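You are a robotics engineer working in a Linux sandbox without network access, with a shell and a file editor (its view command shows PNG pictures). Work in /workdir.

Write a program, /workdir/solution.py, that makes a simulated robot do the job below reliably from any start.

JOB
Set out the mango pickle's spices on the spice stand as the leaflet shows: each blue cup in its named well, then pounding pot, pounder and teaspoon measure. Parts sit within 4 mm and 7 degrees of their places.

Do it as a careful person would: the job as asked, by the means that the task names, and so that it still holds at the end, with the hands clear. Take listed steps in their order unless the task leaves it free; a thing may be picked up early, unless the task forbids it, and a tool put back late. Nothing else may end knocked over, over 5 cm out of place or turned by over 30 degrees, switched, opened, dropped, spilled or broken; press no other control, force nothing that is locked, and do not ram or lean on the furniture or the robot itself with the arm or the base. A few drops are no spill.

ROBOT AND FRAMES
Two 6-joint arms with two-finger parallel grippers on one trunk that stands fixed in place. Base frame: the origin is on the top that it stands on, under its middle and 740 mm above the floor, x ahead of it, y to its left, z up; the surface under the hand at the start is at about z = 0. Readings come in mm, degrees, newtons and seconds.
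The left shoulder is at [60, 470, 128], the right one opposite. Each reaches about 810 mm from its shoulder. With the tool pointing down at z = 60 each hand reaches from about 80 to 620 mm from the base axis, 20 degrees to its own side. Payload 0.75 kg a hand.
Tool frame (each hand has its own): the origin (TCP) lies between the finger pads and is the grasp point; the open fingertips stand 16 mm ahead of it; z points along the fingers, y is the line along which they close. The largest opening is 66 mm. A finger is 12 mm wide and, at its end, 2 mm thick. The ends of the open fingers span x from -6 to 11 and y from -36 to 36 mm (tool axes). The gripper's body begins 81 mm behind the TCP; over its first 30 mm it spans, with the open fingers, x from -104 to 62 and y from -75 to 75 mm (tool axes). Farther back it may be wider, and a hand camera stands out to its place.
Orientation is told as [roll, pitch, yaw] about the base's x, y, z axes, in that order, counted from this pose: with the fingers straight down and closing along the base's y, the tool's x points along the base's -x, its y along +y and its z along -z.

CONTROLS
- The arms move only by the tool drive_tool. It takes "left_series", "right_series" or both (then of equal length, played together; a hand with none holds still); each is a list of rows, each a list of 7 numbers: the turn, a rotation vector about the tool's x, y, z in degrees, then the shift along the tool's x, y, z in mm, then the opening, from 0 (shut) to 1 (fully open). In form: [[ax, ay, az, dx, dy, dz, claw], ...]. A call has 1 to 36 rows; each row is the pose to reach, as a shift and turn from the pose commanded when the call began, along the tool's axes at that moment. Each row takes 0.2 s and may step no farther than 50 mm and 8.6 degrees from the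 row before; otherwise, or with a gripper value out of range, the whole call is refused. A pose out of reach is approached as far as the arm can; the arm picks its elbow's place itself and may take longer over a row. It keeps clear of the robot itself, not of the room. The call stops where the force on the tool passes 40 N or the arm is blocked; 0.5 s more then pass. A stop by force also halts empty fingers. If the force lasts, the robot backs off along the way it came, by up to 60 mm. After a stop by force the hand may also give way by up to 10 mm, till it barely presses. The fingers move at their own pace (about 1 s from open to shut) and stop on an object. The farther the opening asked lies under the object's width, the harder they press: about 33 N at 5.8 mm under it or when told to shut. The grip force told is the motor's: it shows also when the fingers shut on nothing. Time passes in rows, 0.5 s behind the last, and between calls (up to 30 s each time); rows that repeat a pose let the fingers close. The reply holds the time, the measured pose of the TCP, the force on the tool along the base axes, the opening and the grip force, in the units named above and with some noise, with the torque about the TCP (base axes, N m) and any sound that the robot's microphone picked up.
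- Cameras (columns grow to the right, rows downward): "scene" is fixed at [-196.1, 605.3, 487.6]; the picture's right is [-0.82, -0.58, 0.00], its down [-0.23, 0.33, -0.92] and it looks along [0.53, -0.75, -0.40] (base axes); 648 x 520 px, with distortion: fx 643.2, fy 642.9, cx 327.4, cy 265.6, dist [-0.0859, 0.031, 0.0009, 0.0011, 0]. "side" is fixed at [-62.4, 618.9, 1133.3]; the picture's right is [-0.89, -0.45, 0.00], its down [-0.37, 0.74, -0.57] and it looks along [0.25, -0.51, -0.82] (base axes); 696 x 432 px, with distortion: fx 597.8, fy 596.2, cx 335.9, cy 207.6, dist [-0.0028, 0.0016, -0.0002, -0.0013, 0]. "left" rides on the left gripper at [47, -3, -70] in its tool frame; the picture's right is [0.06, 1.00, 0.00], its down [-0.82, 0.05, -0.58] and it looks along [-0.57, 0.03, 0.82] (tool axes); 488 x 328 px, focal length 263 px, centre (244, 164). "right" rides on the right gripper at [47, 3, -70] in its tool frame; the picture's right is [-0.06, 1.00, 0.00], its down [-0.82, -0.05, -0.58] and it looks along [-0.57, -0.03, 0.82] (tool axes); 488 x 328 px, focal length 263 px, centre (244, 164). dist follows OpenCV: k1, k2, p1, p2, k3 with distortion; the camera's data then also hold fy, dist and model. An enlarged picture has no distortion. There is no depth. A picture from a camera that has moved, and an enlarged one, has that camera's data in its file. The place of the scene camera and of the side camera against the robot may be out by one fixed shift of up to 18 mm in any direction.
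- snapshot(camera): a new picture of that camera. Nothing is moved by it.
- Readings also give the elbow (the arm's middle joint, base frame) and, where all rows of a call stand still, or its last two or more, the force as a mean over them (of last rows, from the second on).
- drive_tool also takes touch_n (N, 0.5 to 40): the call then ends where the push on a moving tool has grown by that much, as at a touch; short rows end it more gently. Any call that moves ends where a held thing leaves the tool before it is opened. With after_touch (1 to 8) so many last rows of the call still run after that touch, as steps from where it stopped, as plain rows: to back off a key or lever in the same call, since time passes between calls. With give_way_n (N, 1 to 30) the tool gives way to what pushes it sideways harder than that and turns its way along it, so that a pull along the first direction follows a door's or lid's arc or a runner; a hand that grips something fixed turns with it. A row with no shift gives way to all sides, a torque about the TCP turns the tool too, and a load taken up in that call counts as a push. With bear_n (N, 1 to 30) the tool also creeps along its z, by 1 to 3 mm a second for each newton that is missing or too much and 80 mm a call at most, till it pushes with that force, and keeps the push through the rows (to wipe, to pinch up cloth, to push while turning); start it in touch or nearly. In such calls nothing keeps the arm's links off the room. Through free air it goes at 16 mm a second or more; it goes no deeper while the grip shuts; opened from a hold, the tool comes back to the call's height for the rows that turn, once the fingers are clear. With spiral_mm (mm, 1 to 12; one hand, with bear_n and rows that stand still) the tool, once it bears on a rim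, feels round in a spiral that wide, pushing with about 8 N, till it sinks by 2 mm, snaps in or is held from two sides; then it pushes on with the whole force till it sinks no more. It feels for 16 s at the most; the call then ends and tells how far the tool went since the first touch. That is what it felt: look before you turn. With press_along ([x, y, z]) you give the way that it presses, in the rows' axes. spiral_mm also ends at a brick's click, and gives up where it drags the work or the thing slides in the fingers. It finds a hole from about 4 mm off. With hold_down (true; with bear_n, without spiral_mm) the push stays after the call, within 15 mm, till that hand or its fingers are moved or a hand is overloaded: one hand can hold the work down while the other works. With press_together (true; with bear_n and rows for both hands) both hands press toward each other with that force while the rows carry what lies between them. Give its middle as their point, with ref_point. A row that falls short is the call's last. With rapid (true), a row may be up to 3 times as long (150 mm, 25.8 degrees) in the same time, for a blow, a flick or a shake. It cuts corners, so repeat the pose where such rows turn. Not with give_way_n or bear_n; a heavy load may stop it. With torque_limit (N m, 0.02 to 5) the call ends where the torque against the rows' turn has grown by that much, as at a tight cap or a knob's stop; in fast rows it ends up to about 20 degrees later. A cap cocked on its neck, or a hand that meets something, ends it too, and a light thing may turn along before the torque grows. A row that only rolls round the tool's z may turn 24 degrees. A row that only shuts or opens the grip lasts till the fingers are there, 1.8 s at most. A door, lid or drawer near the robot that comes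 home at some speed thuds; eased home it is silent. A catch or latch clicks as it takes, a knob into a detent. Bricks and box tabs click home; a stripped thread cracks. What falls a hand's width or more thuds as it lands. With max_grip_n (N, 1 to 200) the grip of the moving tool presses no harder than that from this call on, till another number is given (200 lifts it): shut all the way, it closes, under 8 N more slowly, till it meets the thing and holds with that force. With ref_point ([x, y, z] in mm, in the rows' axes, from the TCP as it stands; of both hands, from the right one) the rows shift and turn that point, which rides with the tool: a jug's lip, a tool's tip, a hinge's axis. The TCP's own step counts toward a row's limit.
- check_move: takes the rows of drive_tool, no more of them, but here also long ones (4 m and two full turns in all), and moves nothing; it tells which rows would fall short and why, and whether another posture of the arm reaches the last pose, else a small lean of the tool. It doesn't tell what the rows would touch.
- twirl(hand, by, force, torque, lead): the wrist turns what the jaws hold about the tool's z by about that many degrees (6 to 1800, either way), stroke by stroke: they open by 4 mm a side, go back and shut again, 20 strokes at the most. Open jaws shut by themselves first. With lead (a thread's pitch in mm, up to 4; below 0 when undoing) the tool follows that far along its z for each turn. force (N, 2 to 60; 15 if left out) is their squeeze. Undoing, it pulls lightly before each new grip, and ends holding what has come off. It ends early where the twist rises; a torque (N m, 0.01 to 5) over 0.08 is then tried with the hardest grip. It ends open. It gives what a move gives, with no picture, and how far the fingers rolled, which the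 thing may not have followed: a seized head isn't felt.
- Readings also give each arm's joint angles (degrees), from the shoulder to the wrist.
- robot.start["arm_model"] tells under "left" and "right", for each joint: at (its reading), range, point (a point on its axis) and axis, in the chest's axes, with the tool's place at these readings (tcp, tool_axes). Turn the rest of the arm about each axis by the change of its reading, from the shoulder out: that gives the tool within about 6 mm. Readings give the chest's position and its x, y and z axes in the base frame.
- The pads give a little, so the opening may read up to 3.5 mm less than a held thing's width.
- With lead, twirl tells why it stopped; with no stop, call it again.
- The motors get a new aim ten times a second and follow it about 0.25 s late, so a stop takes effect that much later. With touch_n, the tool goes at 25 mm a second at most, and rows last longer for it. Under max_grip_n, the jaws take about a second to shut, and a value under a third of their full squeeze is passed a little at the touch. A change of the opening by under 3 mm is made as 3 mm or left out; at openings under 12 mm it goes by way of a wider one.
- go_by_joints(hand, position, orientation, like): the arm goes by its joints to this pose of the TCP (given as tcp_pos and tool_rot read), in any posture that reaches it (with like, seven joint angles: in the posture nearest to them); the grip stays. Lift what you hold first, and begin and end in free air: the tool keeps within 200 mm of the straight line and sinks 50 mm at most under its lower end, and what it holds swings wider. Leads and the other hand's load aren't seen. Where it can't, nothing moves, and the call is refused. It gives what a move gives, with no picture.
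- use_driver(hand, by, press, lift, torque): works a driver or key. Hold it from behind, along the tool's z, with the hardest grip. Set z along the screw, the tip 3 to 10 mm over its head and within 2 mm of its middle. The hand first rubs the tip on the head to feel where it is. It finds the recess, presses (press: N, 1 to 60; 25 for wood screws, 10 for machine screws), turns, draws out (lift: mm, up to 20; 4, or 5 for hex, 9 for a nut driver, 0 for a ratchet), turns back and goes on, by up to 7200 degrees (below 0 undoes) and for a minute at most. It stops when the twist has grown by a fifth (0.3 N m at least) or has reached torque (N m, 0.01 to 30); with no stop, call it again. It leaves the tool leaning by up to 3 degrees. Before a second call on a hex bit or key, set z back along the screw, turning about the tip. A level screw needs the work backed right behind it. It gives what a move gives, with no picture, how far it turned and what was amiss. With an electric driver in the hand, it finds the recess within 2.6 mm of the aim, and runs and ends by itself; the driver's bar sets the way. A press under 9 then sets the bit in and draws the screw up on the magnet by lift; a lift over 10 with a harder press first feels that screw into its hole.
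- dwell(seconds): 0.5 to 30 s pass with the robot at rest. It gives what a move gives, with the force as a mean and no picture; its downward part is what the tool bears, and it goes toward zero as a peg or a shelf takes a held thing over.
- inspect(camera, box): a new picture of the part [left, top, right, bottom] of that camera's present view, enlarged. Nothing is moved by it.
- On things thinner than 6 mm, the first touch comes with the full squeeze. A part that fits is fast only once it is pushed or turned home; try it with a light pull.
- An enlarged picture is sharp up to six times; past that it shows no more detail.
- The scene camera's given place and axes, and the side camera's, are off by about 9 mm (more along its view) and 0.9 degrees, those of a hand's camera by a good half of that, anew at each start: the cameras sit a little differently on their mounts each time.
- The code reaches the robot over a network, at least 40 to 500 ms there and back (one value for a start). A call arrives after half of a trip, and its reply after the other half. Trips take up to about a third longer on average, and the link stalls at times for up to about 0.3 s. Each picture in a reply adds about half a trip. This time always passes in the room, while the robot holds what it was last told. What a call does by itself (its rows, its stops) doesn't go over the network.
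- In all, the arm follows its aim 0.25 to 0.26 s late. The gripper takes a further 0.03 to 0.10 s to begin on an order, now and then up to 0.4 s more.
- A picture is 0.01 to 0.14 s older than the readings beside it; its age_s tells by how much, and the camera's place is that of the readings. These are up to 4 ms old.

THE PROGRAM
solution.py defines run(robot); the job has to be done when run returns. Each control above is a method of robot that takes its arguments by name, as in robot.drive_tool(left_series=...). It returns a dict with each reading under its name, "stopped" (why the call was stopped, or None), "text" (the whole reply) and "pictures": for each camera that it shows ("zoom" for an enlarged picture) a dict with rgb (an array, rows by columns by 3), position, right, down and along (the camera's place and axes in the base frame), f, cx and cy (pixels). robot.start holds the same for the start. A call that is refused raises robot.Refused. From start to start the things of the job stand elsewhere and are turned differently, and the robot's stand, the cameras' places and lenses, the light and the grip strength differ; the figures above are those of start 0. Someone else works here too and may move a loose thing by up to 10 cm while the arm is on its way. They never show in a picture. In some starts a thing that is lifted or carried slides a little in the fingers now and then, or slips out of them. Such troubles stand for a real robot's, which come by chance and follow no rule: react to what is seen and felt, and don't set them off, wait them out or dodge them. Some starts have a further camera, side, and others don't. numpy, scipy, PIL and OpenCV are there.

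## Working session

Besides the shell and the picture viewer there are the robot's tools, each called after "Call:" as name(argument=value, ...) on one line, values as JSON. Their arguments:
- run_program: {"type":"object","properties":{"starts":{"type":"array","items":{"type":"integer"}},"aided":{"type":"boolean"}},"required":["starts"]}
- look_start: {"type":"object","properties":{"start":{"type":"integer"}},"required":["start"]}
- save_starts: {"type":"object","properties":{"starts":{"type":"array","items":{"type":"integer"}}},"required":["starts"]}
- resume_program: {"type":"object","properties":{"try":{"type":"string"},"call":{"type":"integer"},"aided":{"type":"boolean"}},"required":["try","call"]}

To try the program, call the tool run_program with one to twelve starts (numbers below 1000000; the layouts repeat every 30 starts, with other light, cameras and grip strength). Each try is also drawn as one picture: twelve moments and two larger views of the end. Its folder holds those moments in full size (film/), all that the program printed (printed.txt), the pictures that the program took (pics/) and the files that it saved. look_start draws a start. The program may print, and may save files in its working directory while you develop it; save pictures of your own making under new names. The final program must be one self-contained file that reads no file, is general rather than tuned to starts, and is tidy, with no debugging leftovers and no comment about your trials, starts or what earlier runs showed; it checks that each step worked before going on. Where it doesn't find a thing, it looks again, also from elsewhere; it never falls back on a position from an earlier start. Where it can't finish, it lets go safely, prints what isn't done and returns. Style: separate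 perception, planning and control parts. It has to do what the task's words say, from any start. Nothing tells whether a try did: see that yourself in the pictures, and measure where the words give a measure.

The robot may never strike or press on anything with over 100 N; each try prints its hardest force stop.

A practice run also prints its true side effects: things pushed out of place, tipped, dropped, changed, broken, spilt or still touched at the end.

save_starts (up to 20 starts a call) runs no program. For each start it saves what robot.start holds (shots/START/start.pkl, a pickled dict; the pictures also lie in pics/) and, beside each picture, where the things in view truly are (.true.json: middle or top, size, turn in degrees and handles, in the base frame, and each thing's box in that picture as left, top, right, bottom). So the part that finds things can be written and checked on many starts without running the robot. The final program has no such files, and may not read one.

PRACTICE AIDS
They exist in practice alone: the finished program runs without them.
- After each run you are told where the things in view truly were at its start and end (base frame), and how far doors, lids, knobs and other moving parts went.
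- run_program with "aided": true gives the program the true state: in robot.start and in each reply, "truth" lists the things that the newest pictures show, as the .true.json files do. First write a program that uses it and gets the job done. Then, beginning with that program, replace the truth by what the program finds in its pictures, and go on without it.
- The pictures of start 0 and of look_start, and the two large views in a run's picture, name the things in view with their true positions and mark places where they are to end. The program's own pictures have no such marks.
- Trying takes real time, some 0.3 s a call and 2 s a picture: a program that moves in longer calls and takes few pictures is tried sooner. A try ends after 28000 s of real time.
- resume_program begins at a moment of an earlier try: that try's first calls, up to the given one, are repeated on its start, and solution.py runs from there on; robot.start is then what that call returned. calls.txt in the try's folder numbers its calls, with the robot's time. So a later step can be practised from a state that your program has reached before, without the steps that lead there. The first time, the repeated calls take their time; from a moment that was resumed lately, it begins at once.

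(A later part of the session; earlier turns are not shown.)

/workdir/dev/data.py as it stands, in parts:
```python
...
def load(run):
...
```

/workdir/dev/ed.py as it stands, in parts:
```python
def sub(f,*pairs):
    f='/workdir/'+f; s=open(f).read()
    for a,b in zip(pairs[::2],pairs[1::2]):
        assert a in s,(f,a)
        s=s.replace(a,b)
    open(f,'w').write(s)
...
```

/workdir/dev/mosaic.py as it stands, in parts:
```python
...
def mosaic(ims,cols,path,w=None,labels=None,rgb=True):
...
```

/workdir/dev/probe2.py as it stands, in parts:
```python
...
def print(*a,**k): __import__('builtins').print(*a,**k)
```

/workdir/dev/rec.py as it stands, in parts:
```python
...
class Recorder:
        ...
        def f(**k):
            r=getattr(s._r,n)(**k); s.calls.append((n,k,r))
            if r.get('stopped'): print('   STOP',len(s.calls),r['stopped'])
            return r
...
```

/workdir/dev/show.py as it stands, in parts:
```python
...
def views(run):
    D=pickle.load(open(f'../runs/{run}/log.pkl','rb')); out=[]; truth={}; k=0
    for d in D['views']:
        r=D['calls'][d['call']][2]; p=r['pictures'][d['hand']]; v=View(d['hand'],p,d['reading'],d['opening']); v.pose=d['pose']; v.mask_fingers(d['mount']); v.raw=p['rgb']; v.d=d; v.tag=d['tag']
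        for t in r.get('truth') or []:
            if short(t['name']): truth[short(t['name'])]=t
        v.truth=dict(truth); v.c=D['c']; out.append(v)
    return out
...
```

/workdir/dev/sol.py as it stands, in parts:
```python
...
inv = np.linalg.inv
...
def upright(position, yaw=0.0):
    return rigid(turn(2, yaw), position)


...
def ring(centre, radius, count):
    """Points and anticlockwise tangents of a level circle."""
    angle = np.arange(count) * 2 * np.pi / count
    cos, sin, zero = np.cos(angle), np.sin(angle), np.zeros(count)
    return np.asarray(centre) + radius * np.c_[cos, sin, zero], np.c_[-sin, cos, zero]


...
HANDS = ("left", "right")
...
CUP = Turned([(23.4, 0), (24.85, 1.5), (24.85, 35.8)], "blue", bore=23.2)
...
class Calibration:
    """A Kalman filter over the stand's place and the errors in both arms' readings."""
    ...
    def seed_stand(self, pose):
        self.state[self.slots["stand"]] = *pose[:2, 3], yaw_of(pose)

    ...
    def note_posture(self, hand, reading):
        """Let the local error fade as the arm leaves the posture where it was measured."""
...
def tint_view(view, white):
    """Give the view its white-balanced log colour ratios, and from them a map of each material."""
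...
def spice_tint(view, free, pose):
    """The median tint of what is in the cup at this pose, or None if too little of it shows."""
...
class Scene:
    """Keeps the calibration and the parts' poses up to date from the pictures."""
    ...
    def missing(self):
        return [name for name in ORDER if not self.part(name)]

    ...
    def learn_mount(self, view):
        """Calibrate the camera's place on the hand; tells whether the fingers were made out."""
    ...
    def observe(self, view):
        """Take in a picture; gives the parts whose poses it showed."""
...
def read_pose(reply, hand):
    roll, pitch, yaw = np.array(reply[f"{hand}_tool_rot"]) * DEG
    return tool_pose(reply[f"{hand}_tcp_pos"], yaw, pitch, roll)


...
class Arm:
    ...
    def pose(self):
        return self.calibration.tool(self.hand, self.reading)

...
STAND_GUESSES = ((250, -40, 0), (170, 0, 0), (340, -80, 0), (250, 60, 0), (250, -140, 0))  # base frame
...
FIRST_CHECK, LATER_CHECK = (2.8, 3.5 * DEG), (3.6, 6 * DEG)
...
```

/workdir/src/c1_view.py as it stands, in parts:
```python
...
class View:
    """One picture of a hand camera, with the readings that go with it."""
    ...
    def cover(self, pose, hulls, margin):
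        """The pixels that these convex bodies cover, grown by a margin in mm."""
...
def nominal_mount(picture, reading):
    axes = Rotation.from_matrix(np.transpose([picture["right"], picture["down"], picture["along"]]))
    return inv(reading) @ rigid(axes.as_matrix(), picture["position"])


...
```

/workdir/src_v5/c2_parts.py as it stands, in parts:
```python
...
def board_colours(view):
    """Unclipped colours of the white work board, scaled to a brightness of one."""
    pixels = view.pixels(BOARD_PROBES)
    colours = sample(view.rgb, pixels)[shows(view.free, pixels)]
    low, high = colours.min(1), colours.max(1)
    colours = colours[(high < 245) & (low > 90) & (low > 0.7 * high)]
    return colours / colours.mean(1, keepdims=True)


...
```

Call:
save_starts(starts=[500,501,502,503,504,505,506,507,508,509,510,511,512,513,514,515,516,517,518,519])

```text
shots/500: start.pkl, pics/000_scene.true.json, pics/000_right.true.json, pics/000_left.true.json, pics/000_side.true.json
shots/501: start.pkl, pics/000_scene.true.json, pics/000_right.true.json, pics/000_left.true.json, pics/000_side.true.json
shots/502: start.pkl, pics/000_scene.true.json, pics/000_right.true.json, pics/000_left.true.json, pics/000_side.true.json
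shots/503: start.pkl, pics/000_scene.true.json, pics/000_right.true.json, pics/000_left.true.json, pics/000_side.true.json
shots/504: start.pkl, pics/000_scene.true.json, pics/000_right.true.json, pics/000_left.true.json, pics/000_side.true.json
shots/505: start.pkl, pics/000_scene.true.json, pics/000_right.true.json, pics/000_left.true.json, pics/000_side.true.json
shots/506: start.pkl, pics/000_scene.true.json, pics/000_right.true.json, pics/000_left.true.json, pics/000_side.true.json
shots/507: start.pkl, pics/000_scene.true.json, pics/000_right.true.json, pics/000_left.true.json, pics/000_side.true.json
shots/508: start.pkl, pics/000_scene.true.json, pics/000_right.true.json, pics/000_left.true.json, pics/000_side.true.json
shots/509: start.pkl, pics/000_scene.true.json, pics/000_right.true.json, pics/000_left.true.json, pics/000_side.true.json
shots/510: start.pkl, pics/000_scene.true.json, pics/000_right.true.json, pics/000_left.true.json, pics/000_side.true.json
shots/511: start.pkl, pics/000_scene.true.json, pics/000_right.true.json, pics/000_left.true.json, pics/000_side.true.json
shots/512: start.pkl, pics/000_scene.true.json, pics/000_right.true.json, pics/000_left.true.json, pics/000_side.true.json
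shots/513: start.pkl, pics/000_scene.true.json, pics/000_right.true.json, pics/000_left.true.json, pics/000_side.true.json
shots/514: start.pkl, pics/000_scene.true.json, pics/000_right.true.json, pics/000_left.true.json, pics/000_side.true.json
shots/515: start.pkl, pics/000_scene.true.json, pics/000_right.true.json, pics/000_left.true.json, pics/000_side.true.json
shots/516: start.pkl, pics/000_scene.true.json, pics/000_right.true.json, pics/000_left.true.json, pics/000_side.true.json
shots/517: start.pkl, pics/000_scene.true.json, pics/000_right.true.json, pics/000_left.true.json, pics/000_side.true.json
shots/518: start.pkl, pics/000_scene.true.json, pics/000_right.true.json, pics/000_left.true.json, pics/000_side.true.json
shots/519: start.pkl, pics/000_scene.true.json, pics/000_right.true.json, pics/000_left.true.json, pics/000_side.true.json
```

Call:
save_starts(starts=[520,521,522,523,524,525,526,527,528,529,530,531,532,533,534,535,536,537,538,539])

```text
shots/520: start.pkl, pics/000_scene.true.json, pics/000_right.true.json, pics/000_left.true.json, pics/000_side.true.json
shots/521: start.pkl, pics/000_scene.true.json, pics/000_right.true.json, pics/000_left.true.json, pics/000_side.true.json
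shots/522: start.pkl, pics/000_scene.true.json, pics/000_right.true.json, pics/000_left.true.json, pics/000_side.true.json
shots/523: start.pkl, pics/000_scene.true.json, pics/000_right.true.json, pics/000_left.true.json, pics/000_side.true.json
shots/524: start.pkl, pics/000_scene.true.json, pics/000_right.true.json, pics/000_left.true.json, pics/000_side.true.json
shots/525: start.pkl, pics/000_scene.true.json, pics/000_right.true.json, pics/000_left.true.json, pics/000_side.true.json
shots/526: start.pkl, pics/000_scene.true.json, pics/000_right.true.json, pics/000_left.true.json, pics/000_side.true.json
shots/527: start.pkl, pics/000_scene.true.json, pics/000_right.true.json, pics/000_left.true.json, pics/000_side.true.json
shots/528: start.pkl, pics/000_scene.true.json, pics/000_right.true.json, pics/000_left.true.json, pics/000_side.true.json
shots/529: start.pkl, pics/000_scene.true.json, pics/000_right.true.json, pics/000_left.true.json, pics/000_side.true.json
shots/530: start.pkl, pics/000_scene.true.json, pics/000_right.true.json, pics/000_left.true.json, pics/000_side.true.json
shots/531: start.pkl, pics/000_scene.true.json, pics/000_right.true.json, pics/000_left.true.json, pics/000_side.true.json
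shots/532: start.pkl, pics/000_scene.true.json, pics/000_right.true.json, pics/000_left.true.json, pics/000_side.true.json
shots/533: start.pkl, pics/000_scene.true.json, pics/000_right.true.json, pics/000_left.true.json, pics/000_side.true.json
shots/534: start.pkl, pics/000_scene.true.json, pics/000_right.true.json, pics/000_left.true.json, pics/000_side.true.json
shots/535: start.pkl, pics/000_scene.true.json, pics/000_right.true.json, pics/000_left.true.json, pics/000_side.true.json
shots/536: start.pkl, pics/000_scene.true.json, pics/000_right.true.json, pics/000_left.true.json, pics/000_side.true.json
shots/537: start.pkl, pics/000_scene.true.json, pics/000_right.true.json, pics/000_left.true.json, pics/000_side.true.json
shots/538: start.pkl, pics/000_scene.true.json, pics/000_right.true.json, pics/000_left.true.json, pics/000_side.true.json
shots/539: start.pkl, pics/000_scene.true.json, pics/000_right.true.json, pics/000_left.true.json, pics/000_side.true.json
```

Call:
save_starts(starts=[540,541,542,543,544,545,546,547,548,549,550,551,552,553,554,555,556,557,558,559])

```text
shots/540: start.pkl, pics/000_scene.true.json, pics/000_right.true.json, pics/000_left.true.json, pics/000_side.true.json
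shots/541: start.pkl, pics/000_scene.true.json, pics/000_right.true.json, pics/000_left.true.json, pics/000_side.true.json
shots/542: start.pkl, pics/000_scene.true.json, pics/000_right.true.json, pics/000_left.true.json, pics/000_side.true.json
shots/543: start.pkl, pics/000_scene.true.json, pics/000_right.true.json, pics/000_left.true.json, pics/000_side.true.json
shots/544: start.pkl, pics/000_scene.true.json, pics/000_right.true.json, pics/000_left.true.json, pics/000_side.true.json
shots/545: start.pkl, pics/000_scene.true.json, pics/000_right.true.json, pics/000_left.true.json, pics/000_side.true.json
shots/546: start.pkl, pics/000_scene.true.json, pics/000_right.true.json, pics/000_left.true.json, pics/000_side.true.json
shots/547: start.pkl, pics/000_scene.true.json, pics/000_right.true.json, pics/000_left.true.json, pics/000_side.true.json
shots/548: start.pkl, pics/000_scene.true.json, pics/000_right.true.json, pics/000_left.true.json, pics/000_side.true.json
shots/549: start.pkl, pics/000_scene.true.json, pics/000_right.true.json, pics/000_left.true.json, pics/000_side.true.json
shots/550: start.pkl, pics/000_scene.true.json, pics/000_right.true.json, pics/000_left.true.json, pics/000_side.true.json
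shots/551: start.pkl, pics/000_scene.true.json, pics/000_right.true.json, pics/000_left.true.json, pics/000_side.true.json
shots/552: start.pkl, pics/000_scene.true.json, pics/000_right.true.json, pics/000_left.true.json, pics/000_side.true.json
shots/553: start.pkl, pics/000_scene.true.json, pics/000_right.true.json, pics/000_left.true.json, pics/000_side.true.json
shots/554: start.pkl, pics/000_scene.true.json, pics/000_right.true.json, pics/000_left.true.json, pics/000_side.true.json
shots/555: start.pkl, pics/000_scene.true.json, pics/000_right.true.json, pics/000_left.true.json, pics/000_side.true.json
shots/556: start.pkl, pics/000_scene.true.json, pics/000_right.true.json, pics/000_left.true.json, pics/000_side.true.json
shots/557: start.pkl, pics/000_scene.true.json, pics/000_right.true.json, pics/000_left.true.json, pics/000_side.true.json
shots/558: start.pkl, pics/000_scene.true.json, pics/000_right.true.json, pics/000_left.true.json, pics/000_side.true.json
shots/559: start.pkl, pics/000_scene.true.json, pics/000_right.true.json, pics/000_left.true.json, pics/000_side.true.json
```

Call:
save_starts(starts=[560,561,562,563,564,565,566,567,568,569,570,571,572,573,574,575,576,577,578,579])

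```text
shots/560: start.pkl, pics/000_scene.true.json, pics/000_right.true.json, pics/000_left.true.json, pics/000_side.true.json
shots/561: start.pkl, pics/000_scene.true.json, pics/000_right.true.json, pics/000_left.true.json, pics/000_side.true.json
shots/562: start.pkl, pics/000_scene.true.json, pics/000_right.true.json, pics/000_left.true.json, pics/000_side.true.json
shots/563: start.pkl, pics/000_scene.true.json, pics/000_right.true.json, pics/000_left.true.json, pics/000_side.true.json
shots/564: start.pkl, pics/000_scene.true.json, pics/000_right.true.json, pics/000_left.true.json, pics/000_side.true.json
shots/565: start.pkl, pics/000_scene.true.json, pics/000_right.true.json, pics/000_left.true.json, pics/000_side.true.json
shots/566: start.pkl, pics/000_scene.true.json, pics/000_right.true.json, pics/000_left.true.json, pics/000_side.true.json
shots/567: start.pkl, pics/000_scene.true.json, pics/000_right.true.json, pics/000_left.true.json, pics/000_side.true.json
shots/568: start.pkl, pics/000_scene.true.json, pics/000_right.true.json, pics/000_left.true.json, pics/000_side.true.json
shots/569: start.pkl, pics/000_scene.true.json, pics/000_right.true.json, pics/000_left.true.json, pics/000_side.true.json
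shots/570: start.pkl, pics/000_scene.true.json, pics/000_right.true.json, pics/000_left.true.json, pics/000_side.true.json
shots/571: start.pkl, pics/000_scene.true.json, pics/000_right.true.json, pics/000_left.true.json, pics/000_side.true.json
shots/572: start.pkl, pics/000_scene.true.json, pics/000_right.true.json, pics/000_left.true.json, pics/000_side.true.json
shots/573: start.pkl, pics/000_scene.true.json, pics/000_right.true.json, pics/000_left.true.json, pics/000_side.true.json
shots/574: start.pkl, pics/000_scene.true.json, pics/000_right.true.json, pics/000_left.true.json, pics/000_side.true.json
shots/575: start.pkl, pics/000_scene.true.json, pics/000_right.true.json, pics/000_left.true.json, pics/000_side.true.json
shots/576: start.pkl, pics/000_scene.true.json, pics/000_right.true.json, pics/000_left.true.json, pics/000_side.true.json
shots/577: start.pkl, pics/000_scene.true.json, pics/000_right.true.json, pics/000_left.true.json, pics/000_side.true.json
shots/578: start.pkl, pics/000_scene.true.json, pics/000_right.true.json, pics/000_left.true.json, pics/000_side.true.json
shots/579: start.pkl, pics/000_scene.true.json, pics/000_right.true.json, pics/000_left.true.json, pics/000_side.true.json
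```

```bash
cd /workdir
cat dev/mosaic.py
```

```text
import cv2,numpy as np
def mosaic(ims,cols,path,w=None,labels=None,rgb=True):
    out=[]
    w=w or ims[0].shape[1]; h=int(round(ims[0].shape[0]*w/ims[0].shape[1]))
    for i,im in enumerate(ims):
        im=np.ascontiguousarray(im)
        if im.ndim==2: im=cv2.cvtColor(im,cv2.COLOR_GRAY2BGR)
        elif rgb: im=im[...,::-1]
        im=cv2.resize(im,(w,h),interpolation=cv2.INTER_AREA if im.shape[1]>w else cv2.INTER_CUBIC).copy()
        cv2.putText(im,str(labels[i] if labels else i),(4,16),0,0.5,(0,0,255),2); out.append(im)
    while len(out)%cols: out.append(np.zeros_like(out[0]))
    cv2.imwrite(path,np.vstack([np.hstack(out[i:i+cols]) for i in range(0,len(out),cols)]),[1,90] if path.endswith('jpg') else [])
```

```bash
cd /workdir/dev && cat > cams.py <<'E'
from data import *
rows=[]
for s in sorted(map(int,__import__('os').listdir('../shots'))):
    S=pickle.load(open(f'../shots/{s}/start.pkl','rb'))
    for h in HANDS:
        im=S['pictures'][h]['rgb']; f=im.astype(np.float32)
        fing=np.vstack([f[250:320,5:45].reshape(-1,3),f[250:320,-45:-5].reshape(-1,3)])
        g=f.mean(2); hp=g-cv2.GaussianBlur(g,(0,0),1.2); noise=1.48*np.median(np.abs(hp[250:320,5:45]))
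        gx=np.abs(cv2.Sobel(cv2.GaussianBlur(g,(0,0),.5),cv2.CV_32F,1,0)); gb=np.abs(cv2.Sobel(cv2.GaussianBlur(g,(0,0),2.5),cv2.CV_32F,1,0))
        sharp=np.percentile(gx,99.5)/np.percentile(gb,99.5)
        m=fing.mean(0); 
        rows.append((s,h,np.log(m[0]/m[2]),np.log(m[1]**2/m[0]/m[2]),f.mean(),m.mean(),(im.max(2)>250).mean(),noise,sharp,im))
A=np.array([r[2:9] for r in rows]); names='r/b green mean finger clip noise sharp'.split()
for k,n in enumerate(names):
    o=np.argsort(A[:,k]); print(n,np.percentile(A[:,k],[0,5,50,95,100]).round(2).tolist(),[f'{rows[i][0]}{rows[i][1][0]}' for i in o[:4]],[f'{rows[i][0]}{rows[i][1][0]}' for i in o[-4:]])
pick=[]
for k,sg in ((0,1),(0,-1),(1,1),(1,-1),(2,1),(2,-1),(4,-1),(5,-1),(6,1),(3,-1)):
    pick+=[i for i in np.argsort(sg*A[:,k]) if i not in pick][:2]
mosaic([rows[i][-1] for i in pick],5,'../view/a.jpg',370,[f'{rows[i][0]}{rows[i][1][0]}' for i in pick])
E
python cams.py
```

```text
r/b [-0.12, -0.01, 0.11, 0.25, 0.38] ['573l', '556l', '555l', '542r'] ['511r', '20l', '560l', '528r']
green [-0.07, -0.02, 0.04, 0.1, 0.12] ['507l', '1r', '571r', '540r'] ['529l', '501l', '558r', '529r']
mean [81.63, 93.48, 110.22, 131.24, 142.02] ['519r', '536r', '543r', '528l'] ['22r', '23r', '28l', '548l']
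finger [21.41, 42.17, 76.24, 116.75, 154.01] ['519r', '545l', '515r', '578r'] ['576l', '15r', '553l', '518l']
clip [0.0, 0.0, 0.0, 0.1, 0.22] ['3r', '5r', '12r', '9r'] ['557r', '537l', '576l', '28l']
noise [0.5, 0.57, 1.11, 2.18, 5.53] ['577r', '550r', '564l', '575l'] ['533r', '4r', '508r', '6r']
sharp [1.88, 2.0, 2.42, 3.15, 3.37] ['535r', '566r', '509r', '565r'] ['17r', '576r', '14l', '548r']
```

View /workdir/view/a.jpg

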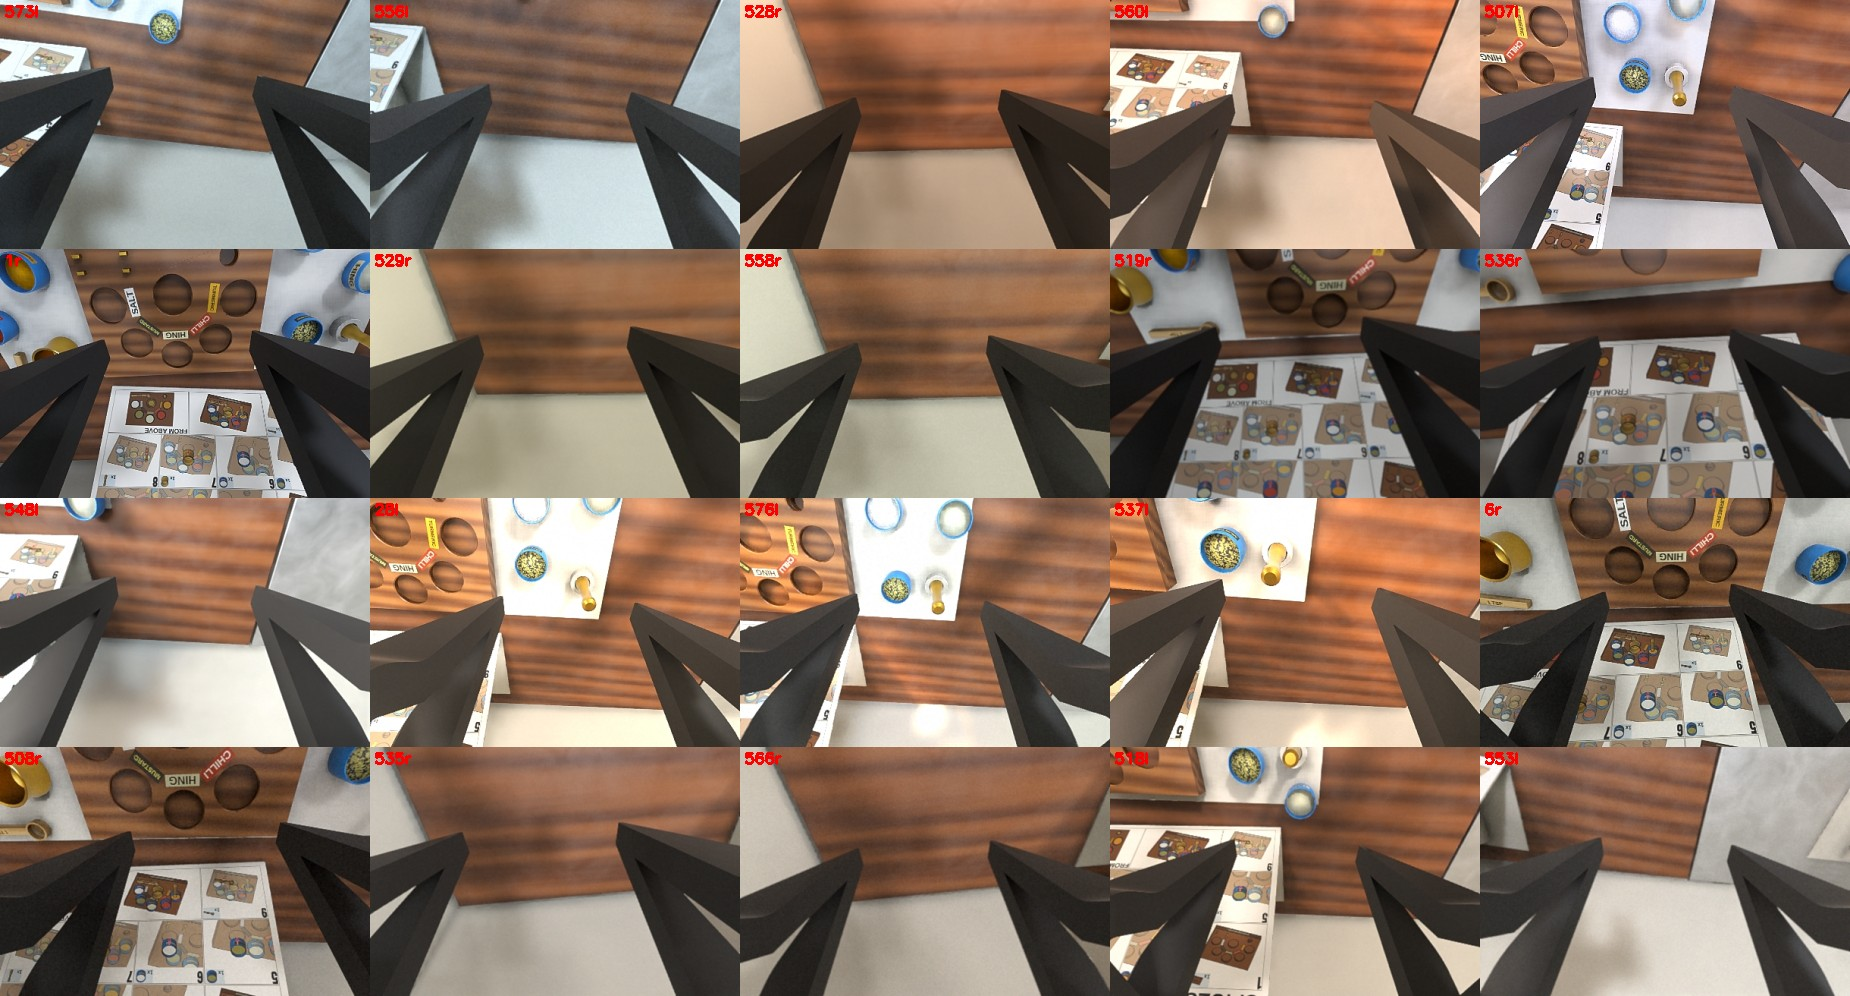

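```bash
cd /workdir && python - <<'E'
import sys; sys.path.insert(0,'dev')
from ed import *
sub('src/c2_parts.py','colours[(high < 245) & (low > 90) & (low > 0.7 * high)]','colours[(high < 245) & (high > 100) & (low > 0.45 * high)]')
E
python build.py dev/rec.py dev/trace.py; cd dev; cat > replay.py <<'E'
"""python replay.py run: replays the pictures up to the first pick through a fresh scene"""
from show import *
def fresh(run):
    D=pickle.load(open(f'../runs/{run}/log.pkl','rb')); S=D['start']
    cal=Calibration({h:nominal_mount(S['pictures'][h],read_pose(S,h)) for h in HANDS}); cal.seed_stand(upright(STAND_GUESSES[0])); sc=Scene(cal)
    for h in HANDS: sc.learn_mount(View(h,S['pictures'][h],read_pose(S,h),S[h+'_gripper_width']))
    return sc
if __name__=='__main__':
  for run in sys.argv[1:]:
    sc=fresh(run); V=views(run); done=None
    for i,v in enumerate(V):
        if v.tag in('pick','hover'): break
        sc.calibration.note_posture(v.hand,v.reading); seen=sc.observe(v)
        if done is None and not sc.missing(): done=i
        if len(sys.argv)==2 and i<16: print(i,v.hand,[(p.name[:3],p.pose[:2,3].round().astype(int).tolist(),int(p in seen)) for p in sc.parts],np.median(np.concatenate(sc.whites[v.hand]),0))
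    print(run,'complete at',done,'of',i,[np.median(np.concatenate(sc.whites[h]),0) for h in HANDS])
    if len(sys.argv)==2:
        for p in sc.parts:
            if p.tints: print(p.name,np.array([t for _,t in p.tints]).astype(float).round(2).tolist()[:12])
E
python replay.py 025_start432
```

```text
0 right [('mus', [42, 202], 1), ('pot', [7, -286], 1)] [1.07 1.   0.93]
1 right [('mus', [42, 200], 1), ('pot', [7, -286], 0)] [1.07 1.   0.93]
2 right [('mus', [42, 199], 1), ('pot', [7, -286], 0)] [1.07 1.   0.93]
3 right [('mus', [42, 200], 1), ('pot', [7, -286], 0), ('', [-56, 191], 1)] [1.07 1.   0.93]
4 right [('mus', [42, 200], 0), ('pot', [7, -286], 1), ('', [-56, 191], 0), ('tur', [-86, -264], 1), ('spo', [96, -245], 1)] [1.07 1.   0.93]
5 right [('mus', [42, 200], 0), ('pot', [7, -285], 1), ('', [-56, 191], 0), ('tur', [-87, -262], 1), ('spo', [97, -245], 1), ('chi', [-104, -180], 1)] [1.07 1.   0.93]
6 left [('mus', [42, 200], 0), ('pot', [7, -285], 0), ('', [-56, 191], 0), ('tur', [-87, -262], 0), ('spo', [97, -248], 1), ('chi', [-104, -180], 0)] [0.74 1.04 1.22]
7 left [('mus', [42, 200], 0), ('pot', [7, -285], 0), ('', [-56, 191], 0), ('tur', [-87, -262], 0), ('spo', [97, -248], 0), ('chi', [-104, -180], 0)] [0.74 1.04 1.21]
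8 left [('mus', [42, 200], 0), ('pot', [7, -285], 0), ('', [-56, 191], 0), ('tur', [-87, -262], 0), ('spo', [97, -248], 0), ('chi', [-103, -178], 1)] [0.74 1.04 1.21]
9 left [('mus', [42, 200], 1), ('pot', [7, -285], 0), ('', [-56, 191], 1), ('tur', [-87, -262], 0), ('spo', [97, -248], 0), ('chi', [-103, -178], 0), ('hin', [-76, 261], 1)] [0.75 1.04 1.21]
10 left [('mus', [42, 199], 1), ('pot', [7, -285], 0), ('', [-56, 190], 1), ('tur', [-87, -262], 0), ('spo', [97, -248], 0), ('chi', [-103, -178], 0), ('hin', [-76, 261], 1), ('pou', [41, 286], 1)] [0.75 1.04 1.2 ]
11 left [('mus', [42, 199], 0), ('pot', [7, -285], 0), ('', [-55, 191], 1), ('tur', [-87, -262], 0), ('spo', [97, -248], 0), ('chi', [-103, -178], 0), ('hin', [-76, 262], 1), ('pou', [41, 286], 1)] [0.75 1.04 1.2 ]
12 right [('mus', [42, 199], 0), ('pot', [7, -285], 0), ('', [-55, 191], 0), ('tur', [-87, -262], 0), ('spo', [98, -245], 1), ('chi', [-103, -178], 0), ('hin', [-76, 262], 0), ('pou', [41, 286], 0)] [1.07 1.   0.93]
13 left [('mus', [42, 199], 0), ('pot', [7, -285], 0), ('', [-56, 192], 1), ('tur', [-87, -262], 0), ('spo', [98, -245], 0), ('chi', [-103, -178], 0), ('hin', [-77, 263], 1), ('pou', [41, 286], 0)] [0.75 1.04 1.2 ]
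14 right [('mus', [42, 199], 0), ('pot', [7, -285], 0), ('', [-56, 192], 0), ('tur', [-87, -262], 0), ('spo', [97, -246], 1), ('chi', [-103, -178], 0), ('hin', [-77, 263], 0), ('pou', [41, 286], 0)] [1.07 1.   0.93]
15 right [('mus', [42, 199], 0), ('pot', [7, -285], 0), ('', [-55, 190], 1), ('tur', [-87, -262], 0), ('spo', [97, -246], 0), ('chi', [-103, -178], 0), ('hin', [-77, 263], 1), ('pou', [41, 286], 0)] [1.07 1.   0.93]
025_start432 complete at None of 49 [array([0.76, 1.05, 1.2 ]), array([1.07, 1.  , 0.93])]
mustard [[-0.01, 0.32], [0.02, 0.41], [0.01, 0.36], [0.0, 0.35], [0.03, 0.39], [0.03, 0.41], [0.02, 0.38], [0.02, 0.37], [0.01, 0.34], [0.0, 0.26], [0.02, 0.36], [0.02, 0.4]]
turmeric [[0.32, 2.46], [0.33, 2.39], [0.34, 2.35], [0.33, 2.33], [0.33, 2.51], [0.33, 2.39], [0.33, 2.32], [0.33, 2.39]]
chilli [[0.86, 0.61], [0.83, 0.52], [0.88, 0.64], [0.88, 0.62], [0.87, 0.61], [0.88, 0.62], [0.78, 0.49], [0.88, 0.63], [0.88, 0.64], [0.89, 0.67]]
hing [[-0.01, 0.07], [-0.01, 0.06], [0.0, 0.09], [-0.0, 0.09], [-0.01, 0.07], [-0.0, 0.09], [-0.02, 0.06], [-0.02, 0.06], [-0.02, 0.05], [-0.01, 0.07], [-0.01, 0.07], [-0.01, 0.07]]
```

```bash
cd /workdir/dev && cat > clip.py <<'E'
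from show import *
for d in sorted(glob.glob('../runs/02[145]_*')):
    V=views(d[8:]); out=d[8:]
    R={'salt':[],'hing':[]}
    for v in V:
        tint_view(v,v.d['white'])
        for n,p,g,s in v.d['after']:
            if n in R and s:
                cup=inv(v.pose)@p
                mouth=cv2.erode(v.cover(cup,[ring((0,0,CUP.height),21,24)[0]],0),np.ones((3,3)))
                heap=(v.cover(cup,[ring((0,0,26),16,24)[0]],0)&mouth&v.free>0)&(v.materials['blue']<.3)
                if heap.sum()<60: continue
                R[n].append(((v.rgb.max(2)[heap]<247).mean(),spice_tint(v,v.free,p) is not None,v.tag in('pick','align','lower','let_go')))
    for n,r in R.items():
        r=np.array(r,float).reshape(-1,3); far=r[r[:,2]==0]; near=r[r[:,2]==1]
        out+=f' | {n} far {int(far[:,1].sum())}/{len(far)} near {int(near[:,1].sum())}/{len(near)}'
    print(out)
E
python clip.py
```

```text
021_start331 | salt far 9/9 near 13/13 | hing far 10/10 near 18/18
021_start337 | salt far 7/9 near 13/13 | hing far 9/9 near 8/8
021_start345 | salt far 9/10 near 11/11 | hing far 7/7 near 13/13
021_start346 | salt far 7/9 near 14/14 | hing far 9/9 near 9/9
021_start348 | salt far 8/10 near 12/12 | hing far 9/9 near 12/12
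021_start349 | salt far 10/11 near 8/10 | hing far 8/8 near 10/10
021_start354 | salt far 5/6 near 10/11 | hing far 12/12 near 18/18
021_start355 | salt far 7/11 near 8/10 | hing far 9/9 near 15/15
021_start359 | salt far 15/15 near 15/15 | hing far 12/12 near 7/7
024_start360 | salt far 8/8 near 19/19 | hing far 10/10 near 26/26
024_start362 | salt far 10/12 near 19/19 | hing far 13/13 near 25/25
024_start363 | salt far 9/9 near 17/17 | hing far 13/13 near 17/17
024_start364 | salt far 12/12 near 17/20 | hing far 13/13 near 27/27
024_start365 | salt far 8/9 near 11/11 | hing far 7/7 near 8/8
024_start366 | salt far 9/11 near 17/17 | hing far 10/10 near 17/17
024_start368 | salt far 14/14 near 22/22 | hing far 10/10 near 11/11
024_start369 | salt far 10/12 near 15/15 | hing far 12/12 near 20/20
024_start370 | salt far 10/10 near 8/8 | hing far 5/5 near 13/13
024_start371 | salt far 5/6 near 9/10 | hing far 5/5 near 12/12
024_start373 | salt far 8/8 near 13/13 | hing far 8/8 near 13/13
024_start385 | salt far 13/14 near 10/10 | hing far 18/18 near 23/23
025_start405 | salt far 19/20 near 48/48 | hing far 14/14 near 26/26
025_start409 | salt far 9/10 near 7/8 | hing far 11/11 near 7/7
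025_start414 | salt far 8/12 near 7/10 | hing far 13/13 near 21/21
025_start415 | salt far 10/11 near 7/7 | hing far 13/13 near 13/13
025_start421 | salt far 13/13 near 14/14 | hing far 16/16 near 19/19
025_start427 | salt far 8/13 near 10/19 | hing far 8/8 near 8/8
025_start432 | salt far 3/17 near 0/0 | hing far 13/15 near 0/0
025_start434 | salt far 15/15 near 16/16 | hing far 12/12 near 18/18
025_start437 | salt far 14/15 near 28/28 | hing far 22/22 near 20/20
025_start442 | salt far 12/12 near 7/7 | hing far 13/13 near 9/9
025_start447 | salt far 14/15 near 17/17 | hing far 10/10 near 20/20
025_start448 | salt far 17/22 near 17/20 | hing far 15/15 near 18/18
```

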